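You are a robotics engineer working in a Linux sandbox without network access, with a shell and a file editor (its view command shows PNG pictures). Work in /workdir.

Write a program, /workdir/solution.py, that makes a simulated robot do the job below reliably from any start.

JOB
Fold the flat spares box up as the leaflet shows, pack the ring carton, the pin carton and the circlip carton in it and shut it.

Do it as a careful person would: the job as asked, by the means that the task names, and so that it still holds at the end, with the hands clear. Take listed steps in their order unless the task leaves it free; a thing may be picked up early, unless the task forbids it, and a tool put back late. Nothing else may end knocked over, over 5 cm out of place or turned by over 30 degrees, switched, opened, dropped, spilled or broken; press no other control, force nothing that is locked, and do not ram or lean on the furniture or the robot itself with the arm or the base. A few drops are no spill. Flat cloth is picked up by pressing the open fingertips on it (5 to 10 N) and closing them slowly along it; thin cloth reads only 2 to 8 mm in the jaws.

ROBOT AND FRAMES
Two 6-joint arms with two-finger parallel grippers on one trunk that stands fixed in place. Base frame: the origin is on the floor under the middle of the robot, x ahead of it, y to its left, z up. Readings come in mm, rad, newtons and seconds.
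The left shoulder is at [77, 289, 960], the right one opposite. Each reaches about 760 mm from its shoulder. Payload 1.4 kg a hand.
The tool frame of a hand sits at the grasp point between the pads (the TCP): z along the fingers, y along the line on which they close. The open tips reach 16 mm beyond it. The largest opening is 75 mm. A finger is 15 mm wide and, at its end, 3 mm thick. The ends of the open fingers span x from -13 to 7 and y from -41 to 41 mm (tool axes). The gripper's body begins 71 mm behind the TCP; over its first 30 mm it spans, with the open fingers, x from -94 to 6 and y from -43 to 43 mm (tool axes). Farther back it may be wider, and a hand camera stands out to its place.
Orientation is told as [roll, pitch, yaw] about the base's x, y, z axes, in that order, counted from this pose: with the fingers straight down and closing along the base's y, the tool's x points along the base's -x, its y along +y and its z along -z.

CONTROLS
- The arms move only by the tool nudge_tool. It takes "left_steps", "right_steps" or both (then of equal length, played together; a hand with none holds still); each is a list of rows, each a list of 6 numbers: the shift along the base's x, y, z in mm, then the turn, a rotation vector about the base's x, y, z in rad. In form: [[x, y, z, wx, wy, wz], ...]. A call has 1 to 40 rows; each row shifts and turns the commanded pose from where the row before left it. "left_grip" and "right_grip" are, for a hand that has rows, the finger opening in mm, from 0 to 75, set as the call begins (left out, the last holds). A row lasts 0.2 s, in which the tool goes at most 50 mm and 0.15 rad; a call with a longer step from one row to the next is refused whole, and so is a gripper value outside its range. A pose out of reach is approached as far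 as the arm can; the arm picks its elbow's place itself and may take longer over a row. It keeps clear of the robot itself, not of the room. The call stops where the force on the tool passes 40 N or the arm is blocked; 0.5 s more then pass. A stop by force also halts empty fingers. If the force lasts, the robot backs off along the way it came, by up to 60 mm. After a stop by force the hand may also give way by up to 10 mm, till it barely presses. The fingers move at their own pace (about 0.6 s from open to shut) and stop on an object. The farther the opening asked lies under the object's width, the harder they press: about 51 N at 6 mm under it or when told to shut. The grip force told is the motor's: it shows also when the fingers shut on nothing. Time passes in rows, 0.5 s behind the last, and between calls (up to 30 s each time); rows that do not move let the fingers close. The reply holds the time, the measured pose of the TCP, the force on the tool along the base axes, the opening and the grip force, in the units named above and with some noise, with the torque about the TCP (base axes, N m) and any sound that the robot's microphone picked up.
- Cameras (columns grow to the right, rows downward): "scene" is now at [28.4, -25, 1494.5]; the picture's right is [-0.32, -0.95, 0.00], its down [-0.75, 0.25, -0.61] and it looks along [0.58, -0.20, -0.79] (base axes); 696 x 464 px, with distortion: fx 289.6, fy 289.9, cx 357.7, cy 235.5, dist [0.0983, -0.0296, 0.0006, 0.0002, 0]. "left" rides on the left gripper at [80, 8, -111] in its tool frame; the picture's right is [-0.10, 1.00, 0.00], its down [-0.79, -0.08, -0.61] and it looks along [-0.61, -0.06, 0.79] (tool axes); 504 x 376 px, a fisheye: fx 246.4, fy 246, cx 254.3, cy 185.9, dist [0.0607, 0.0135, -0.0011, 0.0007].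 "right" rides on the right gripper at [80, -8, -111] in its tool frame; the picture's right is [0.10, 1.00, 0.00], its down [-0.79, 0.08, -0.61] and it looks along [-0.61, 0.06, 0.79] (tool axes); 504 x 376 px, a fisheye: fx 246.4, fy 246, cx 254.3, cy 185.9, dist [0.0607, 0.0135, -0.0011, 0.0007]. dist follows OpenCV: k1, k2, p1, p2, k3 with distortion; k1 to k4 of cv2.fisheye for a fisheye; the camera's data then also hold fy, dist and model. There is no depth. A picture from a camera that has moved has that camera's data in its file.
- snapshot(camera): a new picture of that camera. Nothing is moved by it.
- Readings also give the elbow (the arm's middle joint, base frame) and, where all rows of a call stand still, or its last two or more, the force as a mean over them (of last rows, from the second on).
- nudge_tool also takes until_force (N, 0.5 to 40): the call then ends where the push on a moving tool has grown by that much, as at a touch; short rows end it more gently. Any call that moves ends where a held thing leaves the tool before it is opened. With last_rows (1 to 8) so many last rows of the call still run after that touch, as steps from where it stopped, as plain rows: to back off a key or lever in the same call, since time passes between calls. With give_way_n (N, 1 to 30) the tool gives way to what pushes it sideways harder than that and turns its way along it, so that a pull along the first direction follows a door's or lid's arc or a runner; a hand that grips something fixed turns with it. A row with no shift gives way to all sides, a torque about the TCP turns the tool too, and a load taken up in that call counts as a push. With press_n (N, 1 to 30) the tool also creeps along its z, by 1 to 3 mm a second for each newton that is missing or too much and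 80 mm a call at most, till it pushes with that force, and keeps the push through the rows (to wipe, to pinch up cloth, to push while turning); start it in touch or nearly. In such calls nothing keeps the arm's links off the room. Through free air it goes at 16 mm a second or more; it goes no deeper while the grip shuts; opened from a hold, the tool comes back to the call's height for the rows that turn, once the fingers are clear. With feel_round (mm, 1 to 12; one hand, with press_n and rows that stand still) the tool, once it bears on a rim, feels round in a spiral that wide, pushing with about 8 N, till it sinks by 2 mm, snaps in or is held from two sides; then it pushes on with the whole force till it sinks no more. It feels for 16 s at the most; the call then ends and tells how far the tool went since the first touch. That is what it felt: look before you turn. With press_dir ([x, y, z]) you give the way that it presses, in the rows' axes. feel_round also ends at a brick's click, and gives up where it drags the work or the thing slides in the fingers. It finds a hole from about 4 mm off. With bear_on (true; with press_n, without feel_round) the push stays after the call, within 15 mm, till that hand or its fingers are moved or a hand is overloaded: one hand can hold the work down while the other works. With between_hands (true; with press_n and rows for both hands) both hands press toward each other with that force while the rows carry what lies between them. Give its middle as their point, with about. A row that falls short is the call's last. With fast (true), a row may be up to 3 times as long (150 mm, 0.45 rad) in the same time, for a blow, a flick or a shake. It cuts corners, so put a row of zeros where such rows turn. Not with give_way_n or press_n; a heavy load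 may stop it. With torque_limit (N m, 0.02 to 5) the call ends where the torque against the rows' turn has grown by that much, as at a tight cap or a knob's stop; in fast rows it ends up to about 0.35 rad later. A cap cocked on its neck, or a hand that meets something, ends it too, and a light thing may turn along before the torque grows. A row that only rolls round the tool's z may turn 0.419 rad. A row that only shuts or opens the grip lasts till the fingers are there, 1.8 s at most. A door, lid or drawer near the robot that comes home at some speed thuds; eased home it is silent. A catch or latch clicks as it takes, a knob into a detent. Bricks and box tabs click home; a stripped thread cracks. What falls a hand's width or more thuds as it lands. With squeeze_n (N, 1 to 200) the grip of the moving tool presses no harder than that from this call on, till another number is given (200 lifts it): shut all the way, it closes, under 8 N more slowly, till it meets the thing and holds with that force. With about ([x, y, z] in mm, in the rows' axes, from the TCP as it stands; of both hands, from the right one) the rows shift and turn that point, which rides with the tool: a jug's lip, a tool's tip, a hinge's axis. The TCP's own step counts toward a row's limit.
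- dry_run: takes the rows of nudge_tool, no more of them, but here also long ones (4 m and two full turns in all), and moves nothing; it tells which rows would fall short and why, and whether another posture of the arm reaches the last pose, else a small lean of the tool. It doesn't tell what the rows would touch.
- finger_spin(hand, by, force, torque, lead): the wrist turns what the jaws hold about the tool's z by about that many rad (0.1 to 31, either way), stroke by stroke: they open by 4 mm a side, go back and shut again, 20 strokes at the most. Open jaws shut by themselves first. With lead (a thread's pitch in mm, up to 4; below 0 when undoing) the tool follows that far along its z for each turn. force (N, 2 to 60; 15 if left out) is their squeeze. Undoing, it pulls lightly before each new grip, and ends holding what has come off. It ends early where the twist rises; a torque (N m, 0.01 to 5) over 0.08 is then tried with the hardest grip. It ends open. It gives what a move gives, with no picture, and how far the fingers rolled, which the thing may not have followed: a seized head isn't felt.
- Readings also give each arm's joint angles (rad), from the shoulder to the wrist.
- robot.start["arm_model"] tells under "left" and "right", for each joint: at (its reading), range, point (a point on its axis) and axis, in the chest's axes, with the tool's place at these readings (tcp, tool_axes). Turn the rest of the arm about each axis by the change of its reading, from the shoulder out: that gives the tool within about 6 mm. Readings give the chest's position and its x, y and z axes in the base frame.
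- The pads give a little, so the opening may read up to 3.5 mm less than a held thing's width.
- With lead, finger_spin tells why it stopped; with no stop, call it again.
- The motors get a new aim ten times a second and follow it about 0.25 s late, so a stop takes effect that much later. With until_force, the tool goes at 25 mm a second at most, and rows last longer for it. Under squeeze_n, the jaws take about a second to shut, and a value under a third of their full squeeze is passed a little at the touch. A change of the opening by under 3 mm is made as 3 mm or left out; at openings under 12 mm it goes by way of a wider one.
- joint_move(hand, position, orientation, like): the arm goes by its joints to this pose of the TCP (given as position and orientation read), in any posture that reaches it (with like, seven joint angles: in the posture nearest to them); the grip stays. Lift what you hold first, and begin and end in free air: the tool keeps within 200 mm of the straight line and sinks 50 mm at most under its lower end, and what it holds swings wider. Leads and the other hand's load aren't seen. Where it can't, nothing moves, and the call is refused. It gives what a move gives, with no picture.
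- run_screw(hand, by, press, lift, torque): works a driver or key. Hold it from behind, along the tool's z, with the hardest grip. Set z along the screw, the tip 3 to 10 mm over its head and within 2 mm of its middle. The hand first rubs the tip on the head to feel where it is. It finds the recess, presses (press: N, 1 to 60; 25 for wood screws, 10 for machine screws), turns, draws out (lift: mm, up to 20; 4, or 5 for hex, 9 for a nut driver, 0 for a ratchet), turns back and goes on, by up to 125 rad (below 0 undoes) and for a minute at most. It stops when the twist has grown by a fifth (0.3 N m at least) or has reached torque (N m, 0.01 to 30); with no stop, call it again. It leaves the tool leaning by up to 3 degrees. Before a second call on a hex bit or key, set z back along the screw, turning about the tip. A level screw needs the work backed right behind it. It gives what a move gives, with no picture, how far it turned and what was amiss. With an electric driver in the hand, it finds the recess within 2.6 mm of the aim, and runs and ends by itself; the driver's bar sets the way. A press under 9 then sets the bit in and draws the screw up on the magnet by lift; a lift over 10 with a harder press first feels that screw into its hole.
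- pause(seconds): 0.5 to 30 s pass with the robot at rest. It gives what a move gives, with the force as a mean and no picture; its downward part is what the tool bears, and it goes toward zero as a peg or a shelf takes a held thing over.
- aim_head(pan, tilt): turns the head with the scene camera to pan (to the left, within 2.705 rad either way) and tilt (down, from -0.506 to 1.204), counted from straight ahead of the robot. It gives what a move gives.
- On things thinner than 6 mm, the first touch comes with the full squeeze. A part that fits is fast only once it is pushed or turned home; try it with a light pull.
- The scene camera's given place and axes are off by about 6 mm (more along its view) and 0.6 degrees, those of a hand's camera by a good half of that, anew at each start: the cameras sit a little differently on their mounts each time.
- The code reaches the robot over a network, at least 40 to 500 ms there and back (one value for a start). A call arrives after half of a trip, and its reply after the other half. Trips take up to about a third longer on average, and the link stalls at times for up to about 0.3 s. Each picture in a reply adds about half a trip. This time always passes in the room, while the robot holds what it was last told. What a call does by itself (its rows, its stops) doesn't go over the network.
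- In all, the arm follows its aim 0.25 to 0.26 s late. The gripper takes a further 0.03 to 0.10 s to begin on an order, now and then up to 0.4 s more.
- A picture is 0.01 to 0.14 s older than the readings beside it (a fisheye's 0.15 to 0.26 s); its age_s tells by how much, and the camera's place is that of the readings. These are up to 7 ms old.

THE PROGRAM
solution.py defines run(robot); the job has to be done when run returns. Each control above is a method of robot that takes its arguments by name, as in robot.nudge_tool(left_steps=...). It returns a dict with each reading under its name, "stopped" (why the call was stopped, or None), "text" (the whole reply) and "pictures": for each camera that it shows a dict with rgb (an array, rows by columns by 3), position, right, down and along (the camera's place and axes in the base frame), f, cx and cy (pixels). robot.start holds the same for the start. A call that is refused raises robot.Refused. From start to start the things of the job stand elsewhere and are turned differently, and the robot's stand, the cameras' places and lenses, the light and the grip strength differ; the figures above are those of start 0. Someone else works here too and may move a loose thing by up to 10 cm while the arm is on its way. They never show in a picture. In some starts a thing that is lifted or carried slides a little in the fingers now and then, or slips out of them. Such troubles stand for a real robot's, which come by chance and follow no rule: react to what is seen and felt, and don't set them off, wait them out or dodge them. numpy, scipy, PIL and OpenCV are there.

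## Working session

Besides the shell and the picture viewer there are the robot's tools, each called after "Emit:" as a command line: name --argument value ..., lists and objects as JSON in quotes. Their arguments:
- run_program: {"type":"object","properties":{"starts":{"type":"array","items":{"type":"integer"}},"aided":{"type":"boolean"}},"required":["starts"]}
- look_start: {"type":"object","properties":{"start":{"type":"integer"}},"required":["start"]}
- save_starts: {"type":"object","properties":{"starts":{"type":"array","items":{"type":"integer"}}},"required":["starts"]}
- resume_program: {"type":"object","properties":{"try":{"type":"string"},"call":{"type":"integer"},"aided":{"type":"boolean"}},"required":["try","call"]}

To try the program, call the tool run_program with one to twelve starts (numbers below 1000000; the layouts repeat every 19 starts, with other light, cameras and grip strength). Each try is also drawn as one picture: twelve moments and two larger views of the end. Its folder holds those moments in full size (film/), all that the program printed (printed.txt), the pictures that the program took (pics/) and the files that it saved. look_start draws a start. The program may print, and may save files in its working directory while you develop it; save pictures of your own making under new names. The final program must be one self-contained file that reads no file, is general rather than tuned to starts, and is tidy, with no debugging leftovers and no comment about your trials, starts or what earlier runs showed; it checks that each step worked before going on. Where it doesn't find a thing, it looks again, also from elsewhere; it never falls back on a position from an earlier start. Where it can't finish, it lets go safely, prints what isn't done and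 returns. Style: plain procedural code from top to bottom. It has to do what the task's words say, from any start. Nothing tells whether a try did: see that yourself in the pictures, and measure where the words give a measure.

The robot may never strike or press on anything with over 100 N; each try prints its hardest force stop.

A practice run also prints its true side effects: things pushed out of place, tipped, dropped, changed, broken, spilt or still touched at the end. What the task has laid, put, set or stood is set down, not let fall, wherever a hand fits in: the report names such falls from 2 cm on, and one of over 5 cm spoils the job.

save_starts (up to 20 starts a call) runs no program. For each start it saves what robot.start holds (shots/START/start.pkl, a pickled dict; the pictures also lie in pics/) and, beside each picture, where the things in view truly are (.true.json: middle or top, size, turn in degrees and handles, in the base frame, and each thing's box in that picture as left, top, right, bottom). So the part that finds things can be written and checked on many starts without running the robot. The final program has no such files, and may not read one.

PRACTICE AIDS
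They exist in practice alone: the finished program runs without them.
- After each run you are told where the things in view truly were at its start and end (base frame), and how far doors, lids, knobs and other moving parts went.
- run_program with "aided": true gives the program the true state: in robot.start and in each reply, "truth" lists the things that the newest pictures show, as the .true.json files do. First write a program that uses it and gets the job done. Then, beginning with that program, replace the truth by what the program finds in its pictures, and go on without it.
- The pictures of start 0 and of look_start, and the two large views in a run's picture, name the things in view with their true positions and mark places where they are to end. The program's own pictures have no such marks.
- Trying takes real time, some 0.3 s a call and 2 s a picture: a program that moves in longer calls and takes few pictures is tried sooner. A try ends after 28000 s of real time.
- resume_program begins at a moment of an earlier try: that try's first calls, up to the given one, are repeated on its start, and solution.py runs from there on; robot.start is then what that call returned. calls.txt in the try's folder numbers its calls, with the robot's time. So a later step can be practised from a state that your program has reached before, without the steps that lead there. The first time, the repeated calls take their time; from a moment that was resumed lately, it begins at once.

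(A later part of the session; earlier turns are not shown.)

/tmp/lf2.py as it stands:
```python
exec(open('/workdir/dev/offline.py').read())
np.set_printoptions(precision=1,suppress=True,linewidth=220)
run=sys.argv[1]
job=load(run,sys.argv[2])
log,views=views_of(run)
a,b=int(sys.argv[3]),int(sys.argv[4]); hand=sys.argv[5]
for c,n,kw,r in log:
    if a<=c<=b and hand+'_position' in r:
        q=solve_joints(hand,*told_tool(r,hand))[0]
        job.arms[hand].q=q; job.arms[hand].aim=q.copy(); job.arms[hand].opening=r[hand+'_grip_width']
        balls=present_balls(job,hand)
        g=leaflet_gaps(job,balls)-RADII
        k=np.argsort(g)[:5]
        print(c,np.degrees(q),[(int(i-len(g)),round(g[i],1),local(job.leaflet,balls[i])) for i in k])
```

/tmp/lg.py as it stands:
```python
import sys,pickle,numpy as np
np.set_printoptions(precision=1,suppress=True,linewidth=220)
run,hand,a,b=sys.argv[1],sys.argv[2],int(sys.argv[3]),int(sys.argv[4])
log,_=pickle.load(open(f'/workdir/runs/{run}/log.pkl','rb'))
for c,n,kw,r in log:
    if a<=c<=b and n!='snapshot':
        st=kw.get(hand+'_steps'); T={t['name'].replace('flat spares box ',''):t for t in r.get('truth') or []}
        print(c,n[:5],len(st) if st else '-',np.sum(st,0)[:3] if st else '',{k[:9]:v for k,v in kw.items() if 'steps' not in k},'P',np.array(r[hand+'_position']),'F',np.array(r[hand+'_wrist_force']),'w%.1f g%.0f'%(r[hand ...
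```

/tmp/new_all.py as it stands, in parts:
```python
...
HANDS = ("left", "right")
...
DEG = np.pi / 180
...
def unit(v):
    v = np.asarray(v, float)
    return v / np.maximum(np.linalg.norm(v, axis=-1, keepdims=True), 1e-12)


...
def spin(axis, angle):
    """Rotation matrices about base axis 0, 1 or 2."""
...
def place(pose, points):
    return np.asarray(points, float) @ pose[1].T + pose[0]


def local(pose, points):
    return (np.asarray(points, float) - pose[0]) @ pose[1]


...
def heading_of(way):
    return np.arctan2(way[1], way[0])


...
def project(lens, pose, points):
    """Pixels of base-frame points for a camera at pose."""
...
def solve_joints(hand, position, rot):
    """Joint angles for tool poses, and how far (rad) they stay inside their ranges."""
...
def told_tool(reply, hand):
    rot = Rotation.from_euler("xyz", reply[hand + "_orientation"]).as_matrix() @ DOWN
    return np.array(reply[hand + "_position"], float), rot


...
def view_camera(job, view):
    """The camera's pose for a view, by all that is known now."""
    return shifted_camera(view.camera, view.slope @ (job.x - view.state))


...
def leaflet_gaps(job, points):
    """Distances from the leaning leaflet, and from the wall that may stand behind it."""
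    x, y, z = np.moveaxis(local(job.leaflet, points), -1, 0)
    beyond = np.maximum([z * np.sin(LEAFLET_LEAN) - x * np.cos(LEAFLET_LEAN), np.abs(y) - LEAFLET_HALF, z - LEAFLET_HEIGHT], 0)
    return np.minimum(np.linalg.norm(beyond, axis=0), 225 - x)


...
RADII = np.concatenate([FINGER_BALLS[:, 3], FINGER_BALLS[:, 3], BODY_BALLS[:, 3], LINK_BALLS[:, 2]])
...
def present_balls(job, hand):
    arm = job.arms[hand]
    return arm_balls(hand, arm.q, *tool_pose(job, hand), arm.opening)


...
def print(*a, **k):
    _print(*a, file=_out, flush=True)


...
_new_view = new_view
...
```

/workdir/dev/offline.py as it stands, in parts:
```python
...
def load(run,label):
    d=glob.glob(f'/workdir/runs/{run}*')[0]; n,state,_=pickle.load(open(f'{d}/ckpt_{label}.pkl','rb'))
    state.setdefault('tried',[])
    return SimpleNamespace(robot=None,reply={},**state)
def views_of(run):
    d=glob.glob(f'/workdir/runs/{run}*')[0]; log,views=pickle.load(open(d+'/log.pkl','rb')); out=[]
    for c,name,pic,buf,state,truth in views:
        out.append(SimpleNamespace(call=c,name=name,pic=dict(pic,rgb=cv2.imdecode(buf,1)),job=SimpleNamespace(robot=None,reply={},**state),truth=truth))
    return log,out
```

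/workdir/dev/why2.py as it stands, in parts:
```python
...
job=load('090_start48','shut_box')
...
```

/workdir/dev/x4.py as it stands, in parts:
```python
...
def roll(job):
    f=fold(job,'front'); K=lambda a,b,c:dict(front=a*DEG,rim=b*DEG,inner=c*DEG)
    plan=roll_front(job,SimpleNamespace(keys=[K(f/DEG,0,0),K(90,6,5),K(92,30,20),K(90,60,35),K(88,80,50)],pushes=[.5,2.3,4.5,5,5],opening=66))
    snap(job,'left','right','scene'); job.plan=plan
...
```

```bash
cd /workdir && cat > /tmp/lf4.py <<'EOF'
exec(open('/workdir/dev/offline.py').read())
np.set_printoptions(precision=1,suppress=True,linewidth=220)
import re
for d in sorted(sum([glob.glob('/workdir/runs/'+p) for p in sys.argv[1:]],[])):
    run=os.path.basename(d)
    try: job=load(run,'end')
    except Exception as e: continue
    log,views=views_of(run)
    moves=[(int(m.group(1)),m.group(2)) for m in re.finditer(r'^\s*(\d+) >> (\S+ \S+)',open(d+'/out.txt').read(),re.M)]
    last=None; seen=[]
    for c,n,kw,r in log:
        for t in r.get('truth') or []:
            if t['name']=='leaflet':
                if last is not None and np.linalg.norm(np.array(t['centre'])-last)>1.5: seen.append((lc,c,t['centre'][:2],t['yaw']))
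                if last is None: seen.append((t['centre'][:2],t['yaw']))
                last=np.array(t['centre']); lc=c
    print(run,int(run.split('start')[1])%19,'est',job.leaflet[0][:2],'%.1f'%(heading_of(job.leaflet[1][:,0])/DEG-90),seen)
    out={}
    for hand in HANDS:
        rs=[(c,r) for c,n,kw,r in log if hand+'_position' in r and n=='nudge_tool']
        for c,r in rs:
            q=solve_joints(hand,*told_tool(r,hand))[0]
            job.arms[hand].q=q; job.arms[hand].aim=q.copy(); job.arms[hand].opening=r[hand+'_grip_width']
            balls=present_balls(job,hand)
            g=leaflet_gaps(job,balls)-RADII
            if g.min()<22:
                mv=([(0,'survey')]+[m for m in moves if m[0]<c])[-1]
                key=(hand[0],)+mv
                if key not in out or g.min()<out[key][0]: out[key]=(round(float(g.min())),c,int(g.argmin()-len(g)))
    print('     ',out)
EOF
python3 /tmp/lf4.py '128_*' 126_start176 127_start214 127_start195 127_start233
```

```text
126_start176 5 est [406.1 322.5] -34.0 [([443.0, 395.0], -34.0), (332, 346, [445.0, 400.0], -33.0)]
      {('l', 499, 'grip lid:'): (10, 503, -11)}
127_start195 5 est [404.1 319. ] -34.2 [([443.0, 395.0], -34.0)]
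      {}
127_start214 5 est [401.2 322.1] -34.1 [([443.0, 395.0], -34.0), (767, 768, [446.0, 398.0], -34.0)]
      {('l', 522, 'grip lid:'): (9, 526, -11), ('l', 758, 'shut flap:'): (7, 768, -11)}
127_start233 5 est [398.1 318.3] -34.2 [([443.0, 395.0], -34.0)]
      {('l', 525, 'pack lid:'): (12, 546, -11), ('l', 600, 'shut flap:'): (18, 606, -11)}
128_start242 14 est [511.9 127.3] -86.6 [([611.0, 130.0], -87.0)]
      {('l', 81, 'stroke side+:'): (21, 87, -11), ('l', 230, 'stroke back'): (15, 236, -11), ('r', 247, 'stroke side+:'): (20, 254, -11)}
128_start246 18 est [461.4 363.5] -46.1 [([532.0, 430.0], -46.0), (673, 674, [538.0, 433.0], -46.0)]
      {('l', 419, 'lift flap:'): (20, 427, -54), ('l', 663, 'shut flap:'): (9, 674, -54)}
128_start252 5 est [397.  323.8] -33.1 [([443.0, 395.0], -34.0)]
      {('l', 233, 'stroke back'): (14, 238, -11), ('l', 488, 'scoop lid:'): (17, 492, -11), ('l', 564, 'grip wing+:'): (21, 575, -27), ('l', 703, 'shut flap:'): (16, 711, -11)}
128_start261 14 est [516.7 128.1] -86.6 [([611.0, 130.0], -87.0)]
      {('l', 231, 'stroke back'): (15, 238, -27), ('l', 263, 'stroke side+:'): (15, 270, -71), ('r', 182, 'stroke front'): (16, 187, -66)}
128_start265 18 est [462.6 365.8] -46.0 [([532.0, 430.0], -46.0)]
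      {('l', 157, 'stroke front'): (17, 165, -11), ('l', 222, 'stroke back'): (19, 228, -11), ('l', 402, 'lift flap:'): (22, 410, -11), ('l', 419, 'lift flap:'): (21, 423, -11)}
128_start271 5 est [404.  320.2] -34.1 [([443.0, 395.0], -34.0), (526, 573, [451.0, 407.0], -35.0)]
      {('l', 542, 'lift flap:'): (6, 546, -54), ('l', 557, 'lift flap:'): (10, 560, -54), ('l', 583, 'scoop lid:'): (11, 587, -11), ('l', 794, 'shut flap:'): (17, 802, -11)}
128_start290 5 est [402.9 321.5] -33.9 [([443.0, 395.0], -34.0), (673, 674, [454.0, 402.0], -35.0)]
      {('l', 432, 'scoop lid:'): (19, 436, -11), ('l', 664, 'shut flap:'): (8, 674, -54)}
```

```bash
cd /workdir && sed -n '/--- shut_box/,$p' runs/128_start290/out.txt; python3 /tmp/lg.py 128_start290 left 668 680; python3 /tmp/lf2.py 128_start290 end 670 677 left; grep -n "^67[0-9]" runs/128_start290/calls.txt; python3 - <<'EOF'
import json,glob
for s in range(100,119):
    for f in glob.glob(f'/workdir/shots/{s}/**/*.true.json',recursive=True):
        t=[t for t in json.load(open(f))['things'] if t['name']=='leaflet']
        if t: print(s%19,t[0]['centre'],t[0]['size'],t[0]['yaw']); break
EOF
```

```text
--- shut_box at call 654, clock 1459
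 654 >> slide r at [-50. -68.  24.] from [417.  53.  30.] to [455.  45.  22.]
 656 r 125/133 box 415 50 y30 (+3 +3 +1)
 664 r 129/133 box 453 43 y23 (+4 +3 +0)
 664 >> shut flap: l 1.0/1.7 at 0.0 z [ 34.  -0. -94.] hold [-50. -69.] [  0.  62. -79.] var 0.0 3s
 666 r 172/195 box 453 43 y23 (+3 +5 -0)
 673 l 61/76 box 453 43 y23 (+3 +4 -0)
       pushed 100% 1.1 N  bk 90 lid 52
       pushed 100% 1.6 N  lid 62
 687 r 95/103 box 455 40 y23 (+3 +3 +0)
       pushed 90% 6.0 N  lid 64 flp 112
       pushed 77% 4.3 N  lid 70 flp 108
       pushed 100% 5.6 N  be- 89 bk 87 lid 88 flp 91
       pushed 100% 5.0 N  lid 94 flp 86
 717 A 159/168 box 453 46 y21 (+3 +3 +1) be- 89/83
--- end at call 717, clock 1562
668 nudge -  {} P [ 305.   375.4 1040.2] F [ 1.6 -0.4  0.2] w31.8 g0 
669 nudge -  {} P [ 305.   375.4 1040.2] F [1.1 0.6 1. ] w31.8 g0 
670 nudge -  {} P [ 304.9  375.4 1040.2] F [1.4 0.9 0.5] w31.8 g0 
671 nudge -  {} P [ 304.9  375.4 1040.2] F [0.6 0.6 0.4] w31.8 g0 
672 nudge 16 [  43.4  -83.  -205.6] {'left_grip': 75.0} P [345.  294.4 835.7] F [-0.4 -0.1  3.4] w75.0 g0 
674 nudge 5 [ 32.6 -10.6 -21.4] {} P [368.9 280.3 812.9] F [-5.9 -0.1  2.4] w75.0 g0 
675 nudge 4 [ 22.5 -31.1  11.7] {} P [390.8 249.7 825.2] F [-6.3  0.8  1.6] w75.0 g0 
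676 nudge 4 [  5.9 -34.   -3. ] {} P [397.6 217.6 821.8] F [-4.7  1.1  2.8] w75.0 g0 
677 nudge 4 [ -9.6 -31.   11.5] {} P [391.2 188.6 824.8] F [-0.7  1.8 -5.3] w75.0 g0 
678 nudge 4 [  6.5 -27.4  -5.4] {} P [402.1 162.1 830.1] F [-6.5  2.1  1.9] w75.0 g0 
679 nudge 4 [ 21.9 -29.7   3.3] {} P [417.7 134.4 830.1] F [-7.2  2.7  2.6] w75.0 g0 
680 nudge 4 [ -2.4 -22.  -16.6] {} P [426.9 109.6 820.7] F [-5.5  5.   1.5] w75.0 g0 
670 [17.5 -7.5 97.2 73.8 -0.9 -1.1] [(-71, np.float64(122.8), array([ 10. , 123. , 283.9])), (-69, np.float64(124.9), array([ 12.2, 121.9, 291. ])), (-70, np.float64(126.1), array([  4.8, 127.1, 281.7])), (-66, np.float64(127.3), array([ 15. , 121.2, 299.2])), (-68, np.float64(127.6), array([  7.7, 125.4, 289.1]))]
671 [17.5 -7.5 97.2 73.8 -0.9 -1.1] [(-71, np.float64(122.8), array([ 10. , 123. , 283.9])), (-69, np.float64(124.9), array([ 12.2, 121.9, 291. ])), (-70, np.float64(126.1), array([  4.8, 127.1, 281.7])), (-66, np.float64(127.3), array([ 15. , 121.2, 299.2])), (-68, np.float64(127.6), array([  7.7, 125.4, 289.1]))]
672 [ 19.8   5.3 144.7   5.3 -33.5  16. ] [(-54, np.float64(19.7), array([ 26. ,  80.5, 118.5])), (-27, np.float64(26.6), array([ 31.8,  81. , 154.8])), (-53, np.float64(33.7), array([  7.1,  87.5, 112.8])), (-57, np.float64(35.4), array([  3. ,  74.8, 101.4])), (-60, np.float64(42.3), array([-8.6, 67.9, 89. ]))]
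674 [ 15.3  13.3 143.2  -4.2 -31.8  19.8] [(-54, np.float64(8.1), array([27.9, 51.4, 97.3])), (-27, np.float64(15.4), array([ 33.2,  52.1, 133.7])), (-53, np.float64(21.8), array([ 9.1, 58.6, 91.3])), (-57, np.float64(23.5), array([ 5.1, 45.8, 79.9])), (-60, np.float64(30.4), array([-6.4, 38.9, 67.5]))]
675 [  8.7  13.5 140.3  -5.5 -29.9  26.2] [(-54, np.float64(24.6), array([ 15.3,  15.5, 108.8])), (-27, np.float64(31.8), array([ 20.7,  17.1, 145.1])), (-53, np.float64(38.1), array([ -3.4,  22.8, 102.5])), (-57, np.float64(40.2), array([-7.6,  9.8, 91.5])), (-60, np.float64(47.3), array([-19.3,   2.7,  79.3]))]
676 [  1.7  14.8 139.2  -7.1 -25.3  32.6] [(-54, np.float64(43.8), array([ -7.7,  -8.6, 106.6])), (-27, np.float64(50.8), array([ -2. ,  -7.8, 142.9])), (-53, np.float64(57.6), array([-26.4,  -1.2, 100.7])), (-57, np.float64(59.5), array([-30.7, -14. ,  89.4])), (-60, np.float64(66.6), array([-42.4, -20.8,  77.1]))]
677 [ -4.5  13.1 140.2  -7.7 -21.2  37.9] [(-54, np.float64(70.4), array([-35.5, -19.9, 110.8])), (-27, np.float64(77.5), array([-29.9, -19.6, 147.1])), (-53, np.float64(84.2), array([-54.3, -12.5, 105. ])), (-57, np.float64(86.0), array([-58.5, -25.1,  93.5])), (-60, np.float64(93.0), array([-70.1, -31.7,  81. ]))]
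670:670 1486.7 s nudge_tool
671:671 1489.6 s nudge_tool
672:672 1493.6 s nudge_tool
673:673 1493.8 s snapshot
674:674 1495.6 s nudge_tool
675:675 1497.2 s nudge_tool
676:676 1498.7 s nudge_tool
677:677 1500.2 s nudge_tool
678:678 1501.7 s nudge_tool
679:679 1503.2 s nudge_tool
```

```bash
cd /workdir && cat src/i_pry.py src/n_shut.py
```

```text
# ---------------------------------------------------------------- prying a flat edge off the table

PRY_FORCE, PRY_GAP = 22.0, 6.5


def pry_rots(job, move, level, tilts):
    """Rotations of a hand that tilts about the crease, from the one at which both fingertips are down."""
    return turn(np.outer(tilts, box_pose(job.x)[1] @ PANELS[INDEX[move.crease]].axis)) @ level


def pry_tips(job, move, rot, opening):
    """The fingertip that stands on the blank, and the one beyond its edge."""
    out = np.sign(rot[:, 1] @ box_pose(job.x)[1] @ PANELS[INDEX[move.crease]].way) * EY * opening / 2
    return lowest_point(rot) * [1, 0, 1] - out, lowest_point(rot) * [1, 0, 1] + out


def bearing_down(rots, point, shares):
    """Forces and moments with which shares of the prying force bear down at a point of the tool."""
    forces = np.outer(shares, -PRY_FORCE * EZ)
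    return np.hstack([forces, np.cross(rots @ (point - TIP), forces)])


def plan_pry(job, move):
    best, way, stages = NO_PLAN, PANELS[INDEX[move.crease]].way, [present_panels(job)] * 4
    for lean, twist, k in grid_points(np.arange(-40, 41, 8), [90, 270], range(len(move.spots))):
        rot = tool_choices(box_heading(job, -way) + 4 * DEG * np.sign(lean), [0], [lean], [twist], False)[0]
        spot, inner = move.spots[int(k)], pry_tips(job, move, rot, WIDE)[0]
        rots = np.array([pry_rots(job, move, rot, [-0.04, -0.04, top / 2, top]) for top in move.tops])
        pivot = in_box(job, [*spot, HALF_CARD] + (PRY_GAP - WIDE) * way)
        pushes = np.array([bearing_down(some, inner, [0, 1, 1, 1]) for some in rots])
        for hand in HANDS:
            rated = path_costs(job, hand, pivot + np.outer([25, 0, 0, 0], EZ) - rots @ inner, rots, WIDE, stages, pushes,
                               [move.panel])
            totals = (rated.costs + 2 * (move.tops[0] - move.tops[rated.keep]) + 3.4 * (lean != 0) + 3 * (1 + rot[2, 2])
                      + 0.3 * (k > 0) + retry_cost(job, hand, spot, rot))
            if totals.min(initial=99) < best.total:
                best = SimpleNamespace(hand=hand, total=totals.min(), rot=rot, at=spot,
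                                       top=move.tops[rated.keep[totals.argmin()]])
    return best


def pry_edge(job, move, plan):
    """With one fingertip pressed on the blank, takes an edge with the other and tilts the hand."""
    hand, arm, width = plan.hand, job.arms[plan.hand], lever(move.crease, plan.at)
    if arm.holds is not None:
        stand_off(job, hand)
    park(job, OTHER[hand])
    inner, outer = pry_tips(job, move, plan.rot, WIDE)
    rot = pry_rots(job, move, plan.rot, [-HALF_CARD * 2 / WIDE])[0]
    foot = [*plan.at, -HALF_CARD] + PRY_GAP * PANELS[INDEX[move.crease]].way
    travel(job, hand, at_tip(in_box(job, foot) + 20 * EZ, rot, outer), WIDE)
    glance(job, hand)
    through(job, hand, in_box(job, foot) + np.outer([14, 9, 5, 2, 0, 0, 0, 0, 0, 0], EZ), rot, outer,
            bearing_down(rot, (inner + outer) / 2, [0, 0, 0, 0, 0.05, 0.15, 0.3, 0.5, 0.75, 1]), rest=1)
    level, pivot = tool_pose(job, hand)[1], tip_place(job, hand, inner)
    through(job, hand, [pivot] * 2, level, inner, bearing_down(level, 0.85 * inner + 0.15 * outer, [1, 1]))
    arm.gripping = True
    send(job, {hand: arm.aim[None]}, {hand: width + 2}, rest=9, squeeze_n=move.squeeze)
    tilts = 1.04 * plan.top * np.clip(np.arange(-1, 22) / (plan.top / 0.09 + 1), 0, 1)
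    span = max(arm.opening - width, 0)
    openings = span * np.cos(tilts) + np.sqrt(width ** 2 - (span * np.sin(tilts)) ** 2)
    rots = pry_rots(job, move, level, tilts)
    points = [pivot + rot @ (inner - pry_tips(job, move, plan.rot, opening)[0]) for rot, opening in zip(rots, openings)]
    follow(job, {hand: (points - rots @ inner, rots)}, {hand: width + 1}, surge=60, squeeze_n=move.squeeze + 1,
           pushes={hand: bearing_down(rots, inner, np.full(len(rots), 1.1))})
    send(job, {hand: np.linspace(arm.aim, arm.q, 5)[1:]}, {hand: WIDE}, squeeze_n=200)
    stand_off(job, hand, 40)
    expect(job, move.crease, 0.5 * plan.top, 14 * DEG)
    loosen(job, 3)
    glance(job, hand)


# ---------------------------------------------------------------- shutting the lid

TUCK_LID = 64 * DEG  # the lid's angle at which the flap is pushed over the front wall


def lid_track(job, u, bases, count, every=1):
    """Tool poses (candidate, stage) in which the open hand's front finger brings the lid up and over till it is ajar."""
    back, lid = fold(job, "back") / DEG, fold(job, "lid") / DEG
    edge = place(present_panels(job)[INDEX["lid"]], [0, 252.6, 0])[2] - table_height(job)
    pitch = np.interp(edge, [60, 76], [-22, -36])
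    # Rows: back wall, lid and the hand's pitch in degrees, the finger's depth past the lid's edge, and its push.
    # The finger goes low early: from higher up it would bend the lid first, and the wings would jam on the back ears.
    rows = np.array([(back, lid, pitch, 22, 0.8), (max(45, back + 5), max(24, lid), -36, 75, 1.5),
                     (88, max(24, lid), -36, 80, 2.2), (90, max(52, lid + 3), -34, 70, 1.6)])
    table = between(rows, np.interp(np.linspace(*rows[[0, 3], :2].sum(1), count), rows[:, :2].sum(1), range(4)))
    stages = [folded(job, dict(back=row[0] * DEG, lid=row[1] * DEG)) for row in table]
    box = box_pose(job.x)[1]
    turns = table[:, 2:3] * DEG * box[:, 0]
    rots = turn(turns) @ bases[:, None]
    points = claw_points(WIDE, [-np.sign(bases[0, :, 1] @ box[:, 1])])[::every]
    lids = [poses[INDEX["lid"]] for poses in stages]
    positions = [touch_positions(rots[:, k], points, place(lid, [u, 252.6, 0]), lid[1][:, 1], lid[1][:, 2], table[k, 3])[0]
                 for k, lid in enumerate(lids)]
    normals = np.array([lid[1][:, 2] for lid in lids])
    return SimpleNamespace(stages=stages, points=np.stack(positions, 1), rots=rots, turns=turns, normals=normals,
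                           forces=table[:, 4:] * normals, steering=0.08)


def lid_stop(job, position, rot, angle):
    """The tool's position, in line with position, at which its rear finger stands just behind the back wall
    and its front finger holds the lid down to angle."""
    box = box_pose(job.x)
    claws = turned(box[1].T @ rot, claw_points(WIDE))
    front = claws[:, 1] < np.median(claws[:, 1])
    v = WALL_V + 5 - claws[~front, 1].min()
    out = np.array([0, np.cos(angle), np.sin(angle)])
    height = (HALF_CARD - ((claws[front] + [0, v - WALL_V, -WALL_H]) @ out).min()) / out[2]
    return place(box, [local(box, position)[0], v, height])


def tuck_track(job, u):
    """The track on which a fingertip pushes the flap upright."""
    back, lid, flap = (fold(job, name) for name in ("back", "lid", "flap"))
    stages = [folded(job, dict(flap=angle)) for angle in np.linspace(flap, 1.5 * np.pi - back - lid, 12)]
    inward = box_pose(job.x)[1][:, 1]
    points = np.array([place(poses[INDEX["flap"]], [u, 292, -HALF_CARD]) for poses in stages]) - 8 * EZ
    points[:, 2] = np.maximum(points[:, 2], job.x[2] + 55)
    return SimpleNamespace(points=np.vstack([points, points[-1] + 6 * inward]), normals=np.tile(inward, (13, 1)),
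                           forces=np.outer([*np.linspace(1, 3.5, 12), 4], inward), steering=0.08)


def tuck_choices(job, hand):
    inward = box_pose(job.x)[1][:, 1]
    rots = tool_choices(heading_of(inward), [15], np.arange(-36, 37, 12), [90, 270])
    tips = TIP + 2.5 * np.sign(rots[:, :, 1] @ inward)[:, None] * EY
    us = np.repeat([-20, 0, 20], len(rots))
    rots, tips = np.tile(rots, (3, 1, 1)), np.tile(tips, (3, 1))
    points = in_box(job, us[:, None, None] * EX + [[0, -100, 76], [0, -56, 62]])
    stages = [folded(job, dict(back=np.pi / 2, lid=TUCK_LID, flap=flap * DEG)) for flap in (57, 115)]
    rated = path_costs(job, hand, points - np.einsum("nij,nj->ni", rots, tips)[:, None], np.repeat(rots[:, None], 2, 1),
                       0, stages, 4 * inward, ("flap", "lid", *FRONT_PANELS), FINGER_SIDE != 0)
    rated.rots, rated.tips, rated.us = rots[rated.keep], tips[rated.keep], us[rated.keep]
    rated.costs += 1 + rated.rots[:, 2, 2] + 0.005 * np.abs(rated.us)
    return rated


def plan_shut(job, move):
    tucks, options = {hand: tuck_choices(job, hand) for hand in HANDS}, []
    touched = ["lid", "flap", "back", "back ear-", "back ear+"]
    for u, twist in grid_points([-30, 0, 30], [90, 270], [0])[:, :2]:
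        bases = tool_choices(box_heading(job, -EY), [0], np.arange(-30, 31, 10), [twist])
        track = lid_track(job, u, bases, 7, 3)
        start = track.points[:, :1] - 35 * track.rots[:, :1, :, 2] - 8 * track.normals[0]
        stops = [[lid_stop(job, position, rot, angle) for angle in (TUCK_LID, np.pi / 2)]
                 for position, rot in zip(track.points[:, -1], track.rots[:, -1])]
        positions, rots = np.concatenate([start, track.points, stops], 1), track.rots[:, [0, *range(7), 6, 6]]
        forces = np.vstack([np.zeros(3), track.forces, -2 * EZ, -6 * EZ])
        for hand in HANDS:
            rated = path_costs(job, hand, positions, rots, WIDE, track.stages[:1] + track.stages, forces, touched,
                               FINGER_SIDE != 0)
            rated.costs += 3 * (1 + bases[rated.keep, 2, 2]) + 0.003 * abs(u)
            tuck = tucks[OTHER[hand]]
            for i in best_few(rated, 6) if len(tuck.keep) else ():
                costs = (tuck.costs + crowding(arms_gap(tuck.balls, rated.balls[i, -2:]).min(1), 16, 40)
                         + crowding(arms_gap(tuck.aimed, rated.aimed[i, -2:]).min(1), 14, 30))
                k = costs.argmin()
                pusher = SimpleNamespace(hand=OTHER[hand], rot=tuck.rots[k], tip=tuck.tips[k], at=tuck.us[k])
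                options.append(SimpleNamespace(hand=hand, cost=rated.costs[i] + costs[k], balls=rated.balls[i, :-2],
                                               aimed=rated.aimed[i, :-2], rot=bases[rated.keep[i]], tip=np.zeros(3), at=u,
                                               points=track.points[0], forces=track.forces, pusher=pusher))
    return pair_up(job, options, "rim", track.stages)


def bring_lid_over(job, plan):
    hand = plan.hand
    track = lid_track(job, plan.at, plan.rot[None], 20)
    rot = track.rots[0, 0]
    travel(job, hand, (track.points[0, 0] - 35 * rot[:, 2] - 8 * track.normals[0], rot), WIDE)
    glance(job, hand)
    track = lid_track(job, plan.at, plan.rot[None], 20)
    track.points = track.points[0]
    slide(job, hand, (track.points[0] - 6 * track.normals[0], track.rots[0, 0]), 8)
    expect(job, "back", 70 * DEG, 15 * DEG)
    expect(job, "lid", 40 * DEG, 15 * DEG)
    if push_along(job, plan, track, 30, 1, 25)[0] < 17:
        raise Failed("the lid did not come over")
    plan.rot = track.rots[0, -1]
    expect(job, "back", 88 * DEG, 2 * DEG)
    expect(job, "lid", 52 * DEG, 5 * DEG)
    expect(job, "flap", min(fold(job, "flap"), 65 * DEG), 6 * DEG)


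def lower_lid(job, plan, angle, force):
    """Presses the lid down to an angle. Returns the force that it last took."""
    here, down = tool_pose(job, plan.hand)[0], np.tile(-EZ, (4, 1))
    goal = lid_stop(job, here, plan.rot, angle)
    track = SimpleNamespace(points=np.linspace([*goal[:2], here[2]], goal, 4), normals=down, forces=force * down, steering=0.05)
    expect(job, "lid", angle, 4 * DEG)
    return push_along(job, plan, track, 12, 4, 15)[1] if here[2] > goal[2] + 1 else force * down[0]


def set_lid_ajar(job, plan):
    """Holds the lid so high that the upright flap clears the front wall, and corrects it by eye."""
    force = lower_lid(job, plan, TUCK_LID, 1.6)
    for _ in range(4):
        glance(job, plan.pusher.hand)
        miss = fold(job, "back") + fold(job, "lid") - np.pi / 2 - TUCK_LID
        if abs(miss) < 2.5 * DEG:
            return
        goal = tool_pose(job, plan.hand)[0] + np.clip(70 * miss, -8, 14) * EZ
        through(job, plan.hand, [goal] * 2, plan.rot, plan.tip, [force] * 2, rest=1)
        expect(job, "lid", fold(job, "lid") - miss, 5 * DEG)
    glance(job, plan.pusher.hand)


def draw_back(job, hand, offsets):
    """Takes a hand off the box through offsets in the box frame, as far as it reaches."""
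    position, rot = tool_pose(job, hand)
    job.arms[hand].holds = None
    points = position + np.array(offsets) @ box_pose(job.x)[1].T
    reached = np.cumprod(motor_joints(job, hand, points, np.tile(rot, (len(points), 1, 1)))[1] > 0) > 0
    if reached.any():
        through(job, hand, points[reached], rot, np.zeros(3), free=True)
    if not reached.all():
        stand_off(job, hand, 20)


def tuck_flap(job, plan):
    """While one hand holds the lid ajar, the other pushes the flap upright and keeps it so till it is in the box."""
    pusher, holder = plan.pusher, job.arms[plan.hand]
    draw_back(job, pusher.hand, [(0, 0, 0), (0, -2, 3), (0, -14, 8), (0, -28, 16), (0, -40, 24)])
    travel(job, pusher.hand, at_tip(in_box(job, [pusher.at, -100, 76]), pusher.rot, pusher.tip))
    loosen(job, 5)
    set_lid_ajar(job, plan)
    track = tuck_track(job, pusher.at)
    slide(job, pusher.hand, at_tip(track.points[0] - 5 * track.normals[0], pusher.rot, pusher.tip), 8, tip=pusher.tip)
    holder.holds, holder.hold_aim = np.zeros(3), holder.aim.copy()
    pusher.force = push_along(job, pusher, track, 9, 1.5, 12)[1]
    holder.holds = None
    reach = box_tip(job, pusher)[1]
    if reach < -60:
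        raise Failed("the flap did not go over the front wall")
    for angle, back in ((70, 2.5), (75, 4.25), (80, 5.5)):
        lean_on(job, pusher, [pusher.at, reach - back, 56], [0, 3.5, 0], 2)
        lower_lid(job, plan, angle * DEG, 4)
    draw_back(job, pusher.hand, [(0, -1, 0), (0, -5, 3), (0, -14, 10), (0, -25, 25)])


def expect_shut(job, spread):
    for name, angle in (("back", 88), ("lid", 93), ("flap", 86)):
        expect(job, name, angle * DEG, spread)


def shut_lid(job, move, plan):
    take_hold(job, plan)
    bring_lid_over(job, plan)
    tuck_flap(job, plan)
    lower_lid(job, plan, 92 * DEG, 5)
    wait(job, 3)
    draw_back(job, plan.hand, [(0, min(up, 10), up) for up in (1, 3, 5, 8, 11, 14, 18, 22, 35, 50)])
    expect_shut(job, 20 * DEG)


def is_shut(job):
    """With the hands clear, looks whether the lid lies on the box and hides the cartons."""
    let_go(job)
    doubt(job, PANELS[INDEX["flap"]].line, 20 * DEG)
    view, shut = look_again(job), twin(job)
    expect_shut(shut, 2 * DEG)
    loosen(shut, 5)
    if fit_views(shut, [view]) > view_support(job, view) - 5 and fit_share([view]) > 0.9:
        job.x, job.cov = shut.x, shut.cov
    return (fold(job, "back") + fold(job, "lid") > 172 * DEG
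            and not any(find_carton(job, view, name, job.x[:3], 90) for name in CARTON_SIZE))


def shut_box(job):
    move = SimpleNamespace(planner=plan_shut, player=shut_lid, liked=FLAT_STANDS + WING_STANDS, fair=1.8, panel="flap")
    for attempt in range(7):
        try_move(job, move, attempt)
        if is_shut(job):
            return
        if attempt % 2 and min(fold(job, "flap") - 43 * DEG, fold(job, "wing-") - 76 * DEG, fold(job, "wing+") - 76 * DEG) < 0:
            fold_wings(job)
    raise Failed("the lid does not stay shut")


# ---------------------------------------------------------------- the job

STEPS = [("finding the flat box", survey),
         ("standing the side walls up", raise_sides),
         ("folding the ears in", fold_ears),
         ("raising the front wall", raise_front),
         ("rolling the inner wall over till its tabs click", lock_front),
         ("squaring the back ears", square_back_ears),
         ("raising the back wall", raise_back),
         ("folding the lid's wings and flap", fold_wings),
         ("packing the cartons", pack_cartons),
         ("shutting the lid", shut_box)]


def run(robot):
    job = new_job(robot)
    for k, (_, step) in enumerate(STEPS):
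        try:
            step(job)
        except (Failed, robot.Refused) as trouble:
            print(f"Stopped, as {trouble}. Not done: {'; '.join(what for what, _ in STEPS[k:])}.")
            break
    else:
        print("The box is folded, packed and shut.")
    try:
        let_go(job)
    except (Failed, robot.Refused) as trouble:
        print(f"The hands are not both clear, as {trouble}.")
```

```bash
cd /workdir && cat > /tmp/lf5.py <<'EOF'
exec(open('/workdir/dev/offline.py').read())
tiles=[]
for run in ['128_start290','128_start246']:
    job=load(run,'end'); log,views=views_of(run)
    t=[v.truth['leaflet'] for v in views if 'leaflet' in v.truth][0]; print(t)
    c=np.array(t['centre'],float); R=spin(2,(t['yaw']+90)*DEG); d=t['size'][1]
    # views where the leaflet is seen by hand cameras
    cand=[]
    for v in views:
        if v.call>600: continue
        view=_new_view(v.job,v.name,v.pic); cam=view_camera(v.job,view)
        foot=c-R[:,0]*d/2; foot[2]=740
        pts=np.array([foot+R@[0,y,0] for y in (-210,210)]+[foot+R@[141,y,265] for y in (210,-210)])
        loc=local(cam,pts)
        if (unit(loc)[:,2]>0.45).all():
            px=project(v.pic,cam,pts); h,w=v.pic['rgb'].shape[:2]
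            if ((px>0)&(px<[w,h])).all(): cand.append((v,cam,px))
    print(run,[(v.call,v.name) for v,_,_ in cand])
    for v,cam,px in [cand[0]]+[k for k in cand if k[0].name!='scene'][:1]:
        im=cv2.resize(v.pic['rgb'][...,::-1].copy(),None,fx=3,fy=3,interpolation=cv2.INTER_CUBIC)
        def poly(P,col):
            P=np.vstack([np.linspace(a,b,10) for a,b in zip(P,np.roll(P,-1,0))])
            cv2.polylines(im,[(project(v.pic,cam,P)*3+1).round().astype(np.int32)],True,col,1,cv2.LINE_AA)
        poly(np.array([foot+R@[0,y,0] for y in (-210,210)]+[foot+R@[96.5,y,265] for y in (210,-210)]),(0,0,255))
        poly(place(job.leaflet,np.array([[0,-210,0],[0,210,0],[141,210,265],[141,-210,265]])),(255,0,0))
        m=(px.mean(0)*3).astype(int); im=cv2.copyMakeBorder(im,500,500,500,500,0)
        tiles.append(im[m[1]+100:m[1]+900,m[0]+50:m[0]+950])
while len(tiles)<4: tiles.append(tiles[0]*0)
cv2.imwrite('/workdir/pic.png',np.vstack([np.hstack(tiles[:2]),np.hstack(tiles[2:4])]))
EOF
python3 /tmp/lf5.py
```

```text
{'name': 'leaflet', 'centre': [443.0, 395.0, 873.0], 'size': [420.0, 193.0, 265.0], 'yaw': -34.0, 'tilt': 0, 'foot_top_z': [740.0, 1005.0]}
128_start290 [(3, 'scene'), (28, 'scene'), (42, 'scene'), (59, 'scene'), (72, 'scene'), (78, 'scene'), (89, 'scene'), (96, 'scene'), (109, 'scene'), (113, 'scene'), (124, 'scene'), (132, 'scene'), (143, 'scene'), (149, 'scene'), (159, 'scene'), (166, 'scene'), (178, 'scene'), (207, 'scene'), (223, 'right'), (235, 'right'), (237, 'scene'), (266, 'scene'), (275, 'scene'), (281, 'scene'), (309, 'scene'), (332, 'scene'), (390, 'scene'), (418, 'scene'), (432, 'scene'), (447, 'right'), (448, 'scene'), (455, 'scene'), (468, 'scene'), (478, 'scene'), (489, 'scene'), (497, 'scene'), (514, 'scene'), (526, 'scene'), (540, 'left'),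 (542, 'scene'), (550, 'scene'), (555, 'right')]
{'name': 'leaflet', 'centre': [532.0, 430.0, 873.0], 'size': [420.0, 193.0, 265.0], 'yaw': -46.0, 'tilt': 0, 'foot_top_z': [740.0, 1005.0]}
128_start246 [(3, 'scene'), (28, 'scene'), (32, 'scene'), (52, 'scene'), (70, 'scene'), (84, 'scene'), (109, 'scene'), (125, 'scene'), (139, 'scene'), (152, 'scene'), (182, 'scene'), (188, 'right'), (199, 'right'), (201, 'scene'), (203, 'right'), (211, 'right'), (213, 'scene'), (228, 'scene'), (258, 'scene'), (264, 'scene'), (265, 'left'), (270, 'scene'), (281, 'scene'), (285, 'scene'), (296, 'scene'), (300, 'scene'), (310, 'scene'), (314, 'left'), (315, 'scene'), (325, 'left'), (326, 'scene'), (333, 'scene'), (350, 'scene'), (370, 'scene'), (419, 'scene'), (435, 'left'), (437, 'scene'), (444, 'scene'), (455, 'scene'), (462, 'scene'), (476, 'scene'), (477, 'left'), (498, 'scene'), (512, 'scene'), (524, 'scene'), (535, 'left'), (537, 'scene'), (545, 'scene'), (546, 'left'), (556, 'scene'), (572, 'scene'), (582, 'right')]
```

View /workdir/pic.png

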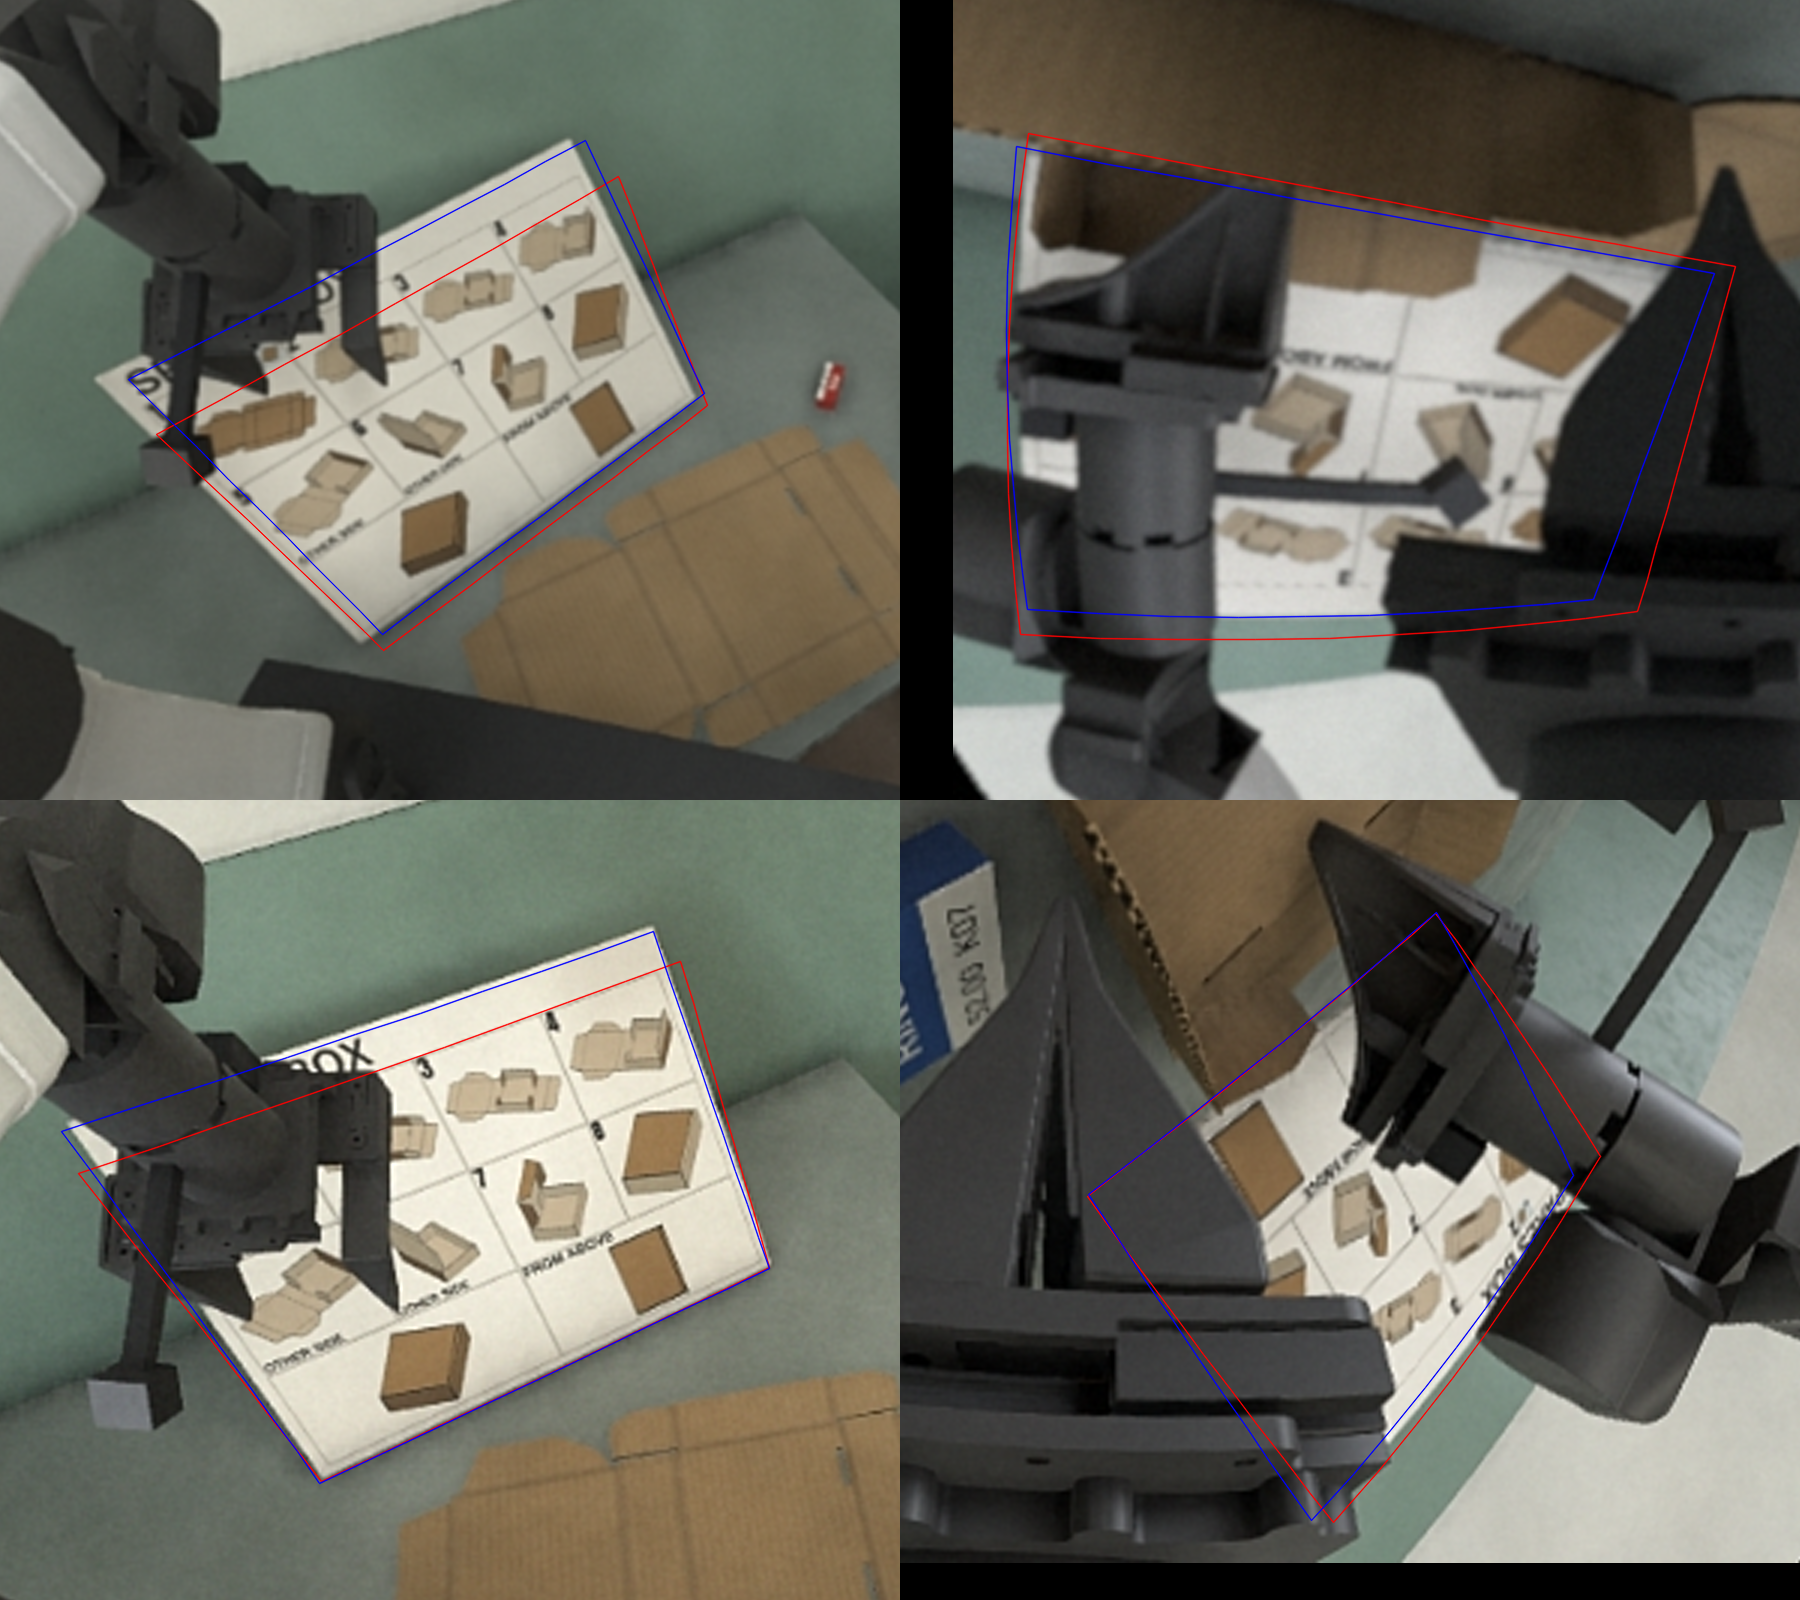

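```bash
cd /workdir && cat src/g_survey.py
```

```text
# ---------------------------------------------------------------- looking round

CLEAR_GAIN = 16.0  # the support by which a new reading of a crease has to beat one that was thought sure


def take_view(job, name):
    return new_view(job, name, take_picture(job, name))


def look(job, name):
    """Takes a picture and corrects the filter by the box's edges in it."""
    view = take_view(job, name)
    fit_box(job, view)
    return view


def best_fit(job, views, leeways):
    """A copy of the job that is fitted to the views. Each leeway (shift, creases) is tried till one fits well."""
    fits = []
    for shift, folds in leeways:
        trial = twin(job)
        loosen(trial, shift, folds)
        fits.append((read_creases(trial, views), trial, [view.fit for view in views]))
        if min(fit_share(views), fit_share(views[:1])) > 0.8:
            break
    _, trial, found = max(fits, key=lambda fit: fit[0])
    for view, fit in zip(views, found):
        view.fit = fit
    return trial


def glance(job, hand):
    """Checks the box with a hand's camera, and with the other cameras too if anything is in doubt.

    Returns the share of the box's outline that the hand's camera bears out.
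    """
    loosen(job, 1.0, 0.5 * DEG)
    views, trial = [take_view(job, hand)], twin(job)
    fit_box(trial, views[0])
    if crease_spreads(job).max() > 6 * DEG or fit_share(views) < 0.75:
        views += [take_view(job, name) for name in (OTHER[hand], "scene")]
        trial = best_fit(job, views, [(0, 0), (6, 4 * DEG)])
    if fit_share(views) < 0.65 and fit_share(views[2:]) < 0.85:
        raise Failed("the box does not look as it should")
    job.x, job.cov = trial.x, trial.cov
    return fit_share(views[:1])


def aim_head(job, pan):
    take_reply(job, job.robot.aim_head(pan=float(pan), tilt=1.0))


def fold_guesses(job):
    """The crease angles that are expected and, if they differ much, those from before the last move."""
    sprung = np.where(crease_spreads(job) > 9 * DEG, job.before, job.x[FOLDS])
    return [job.x[FOLDS].copy(), sprung][:1 + int(np.abs(sprung - job.x[FOLDS]).max() > 15 * DEG)]


def locate_box(job, near, reach, yaws):
    """Searches the head camera's pictures for the box. Returns the view that shows it, or None."""
    for pan in (0.0, -0.5, 0.5):
        aim_head(job, heading_of(near) + pan)
        view = take_view(job, "scene")
        for folds in fold_guesses(job):
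            trial = twin(job)
            trial.x[FOLDS] = folds
            score, x, y, yaw = find_box(trial, view, near, reach, yaws)
            trial.x[STAND] = x, y, wrap(yaw)
            loosen(trial, shift=12)
            read_creases(trial, [view])
            if score > 0.3 and fit_share([view]) > 0.65:
                job.x, job.cov = trial.x, trial.cov
                return view
    return None


def read_box(job, views, unsure):
    """Fits the box to several views, then searches once more for each crease that is bent or unsure.

    Only an angle for which the views speak clearly replaces the one before.
    """
    read_creases(job, views)
    support = fit_views(twin(job), views)
    for k in 1 + np.flatnonzero(unsure | (job.x[FOLDS] > 30 * DEG)):
        trial = twin(job)
        doubt(trial, [k], 12 * DEG)
        found = read_creases(trial, views)
        if found > support + CLEAR_GAIN:
            job.x, job.cov, support = trial.x, trial.cov, found
    return SimpleNamespace(x=job.x, cov=job.cov, support=fit_views(twin(job), views), share=fit_share(views[:1]))


def look_again(job):
    """With the hands parked, finds where the box is and how it is folded. Returns the head camera's view."""
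    loosen(job, 4, 5 * DEG)
    aim_head(job, heading_of(job.x))
    views, unsure, fits = [take_view(job, name) for name in ("scene", *HANDS)], crease_spreads(job) > 9 * DEG, []
    for folds in fold_guesses(job):
        trial = twin(job)
        trial.x[FOLDS] = folds
        fits.append(read_box(trial, views, unsure))
    best = max(fits, key=lambda fit: fit.support)
    if best.share < 0.85 and locate_box(job, job.x[:2], 200, job.x[5] + np.arange(-60, 61, 4) * DEG):
        best = max(best, read_box(job, views, unsure), key=lambda fit: fit.support)
    elif best.share < 0.7:
        raise Failed("the box was not found")
    job.x, job.cov = best.x, best.cov
    return views[0]


def view_pose(job, hand, target, distance, twist=0.0, sideways=0.0):
    """A clear pose from which the hand's camera sees target just beyond the fingertips, or None."""
    toward = bearing(hand, target)
    eye, axes = camera_mount(job, hand)
    for lean in np.arange(0, 1.0, 0.1):
        rot = hand_rotation(toward + twist, np.hypot(lean, sideways), toward + np.arctan2(sideways, lean))
        position = target - rot @ (eye + distance * unit(axes @ [0, -0.2, 1]))
        position[2] = max(position[2], job.x[2] + 75)
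        q, room = motor_joints(job, hand, position, rot)
        if room > 0.12 and hand_gaps(job, hand, q[None], WIDE, present_panels(job))[1][0] > 25:
            return position, rot
    return None


def calibrate(job, hand):
    """Looks at the flat blank from several postures, which shows the arm's and the camera's errors."""
    fingers = 0
    for twist, sideways, distance in ((0, 0, 300), (0.9, 0.3, 260), (-0.9, -0.3, 260), (0, 0, 235)):
        pose = view_pose(job, hand, in_box(job, [0, 30, 0]), distance, twist, sideways)
        if pose is None:
            continue
        travel(job, hand, pose, WIDE)
        wait(job, 0.5)
        picture = take_picture(job, hand)
        if fingers < 2:
            fingers += fit_fingers(job, hand, picture)
        view, trial = new_view(job, hand, picture), twin(job)
        fit_box(trial, view)
        if fit_share([view]) > 0.7:
            job.x, job.cov = trial.x, trial.cov
        else:
            park(job, hand)
            look_again(job)
    park(job, hand)


def note_cartons(job, view, names):
    """Notes where a view shows these cartons. Returns those that it does not show."""
    return [name for name in names if not find_carton(job, view, name, np.array([420.0, 0, 0]), 480)]


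def search_cartons(job, names):
    """Looks for cartons with the head, then with the hands' cameras. Returns those that were not found."""
    for pan in (-0.4, 0.3):
        if names:
            aim_head(job, pan)
            names = note_cartons(job, look(job, "scene"), names)
    aim_head(job, heading_of(job.x))
    for hand, x, y in (("right", 270, -120), ("right", 480, -120), ("left", 270, 150), ("left", 480, 150)):
        pose = view_pose(job, hand, np.array([x, y, job.x[2]]), 330) if names else None
        if pose is not None:
            travel(job, hand, pose, WIDE)
            names = note_cartons(job, look(job, hand), names)
            park(job, hand)
    return names


def survey(job):
    """Finds the blank, the leaflet, the table and the cartons, and the errors of the arms and cameras."""
    paths = {hand: line(tool_pose(job, hand), park_pose(hand), rows=12) for hand in HANDS}
    follow(job, paths, {hand: WIDE for hand in HANDS}, free=True)
    view = locate_box(job, np.array([400.0, 80.0]), 400, np.arange(0, 360, 4) * DEG)
    if view is None:
        raise Failed("the box was not found")
    for pan in (0.7, -0.3):
        if find_leaflet(job, view):
            break
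        aim_head(job, pan)
        view = look(job, "scene")
    for hand in HANDS:
        calibrate(job, hand)
    aim_head(job, heading_of(job.x))
    view = look(job, "scene")
    find_leaflet(job, view)
    find_table(job, view)
    search_cartons(job, note_cartons(job, view, CARTON_SIZE))
    note_footing(job)
```

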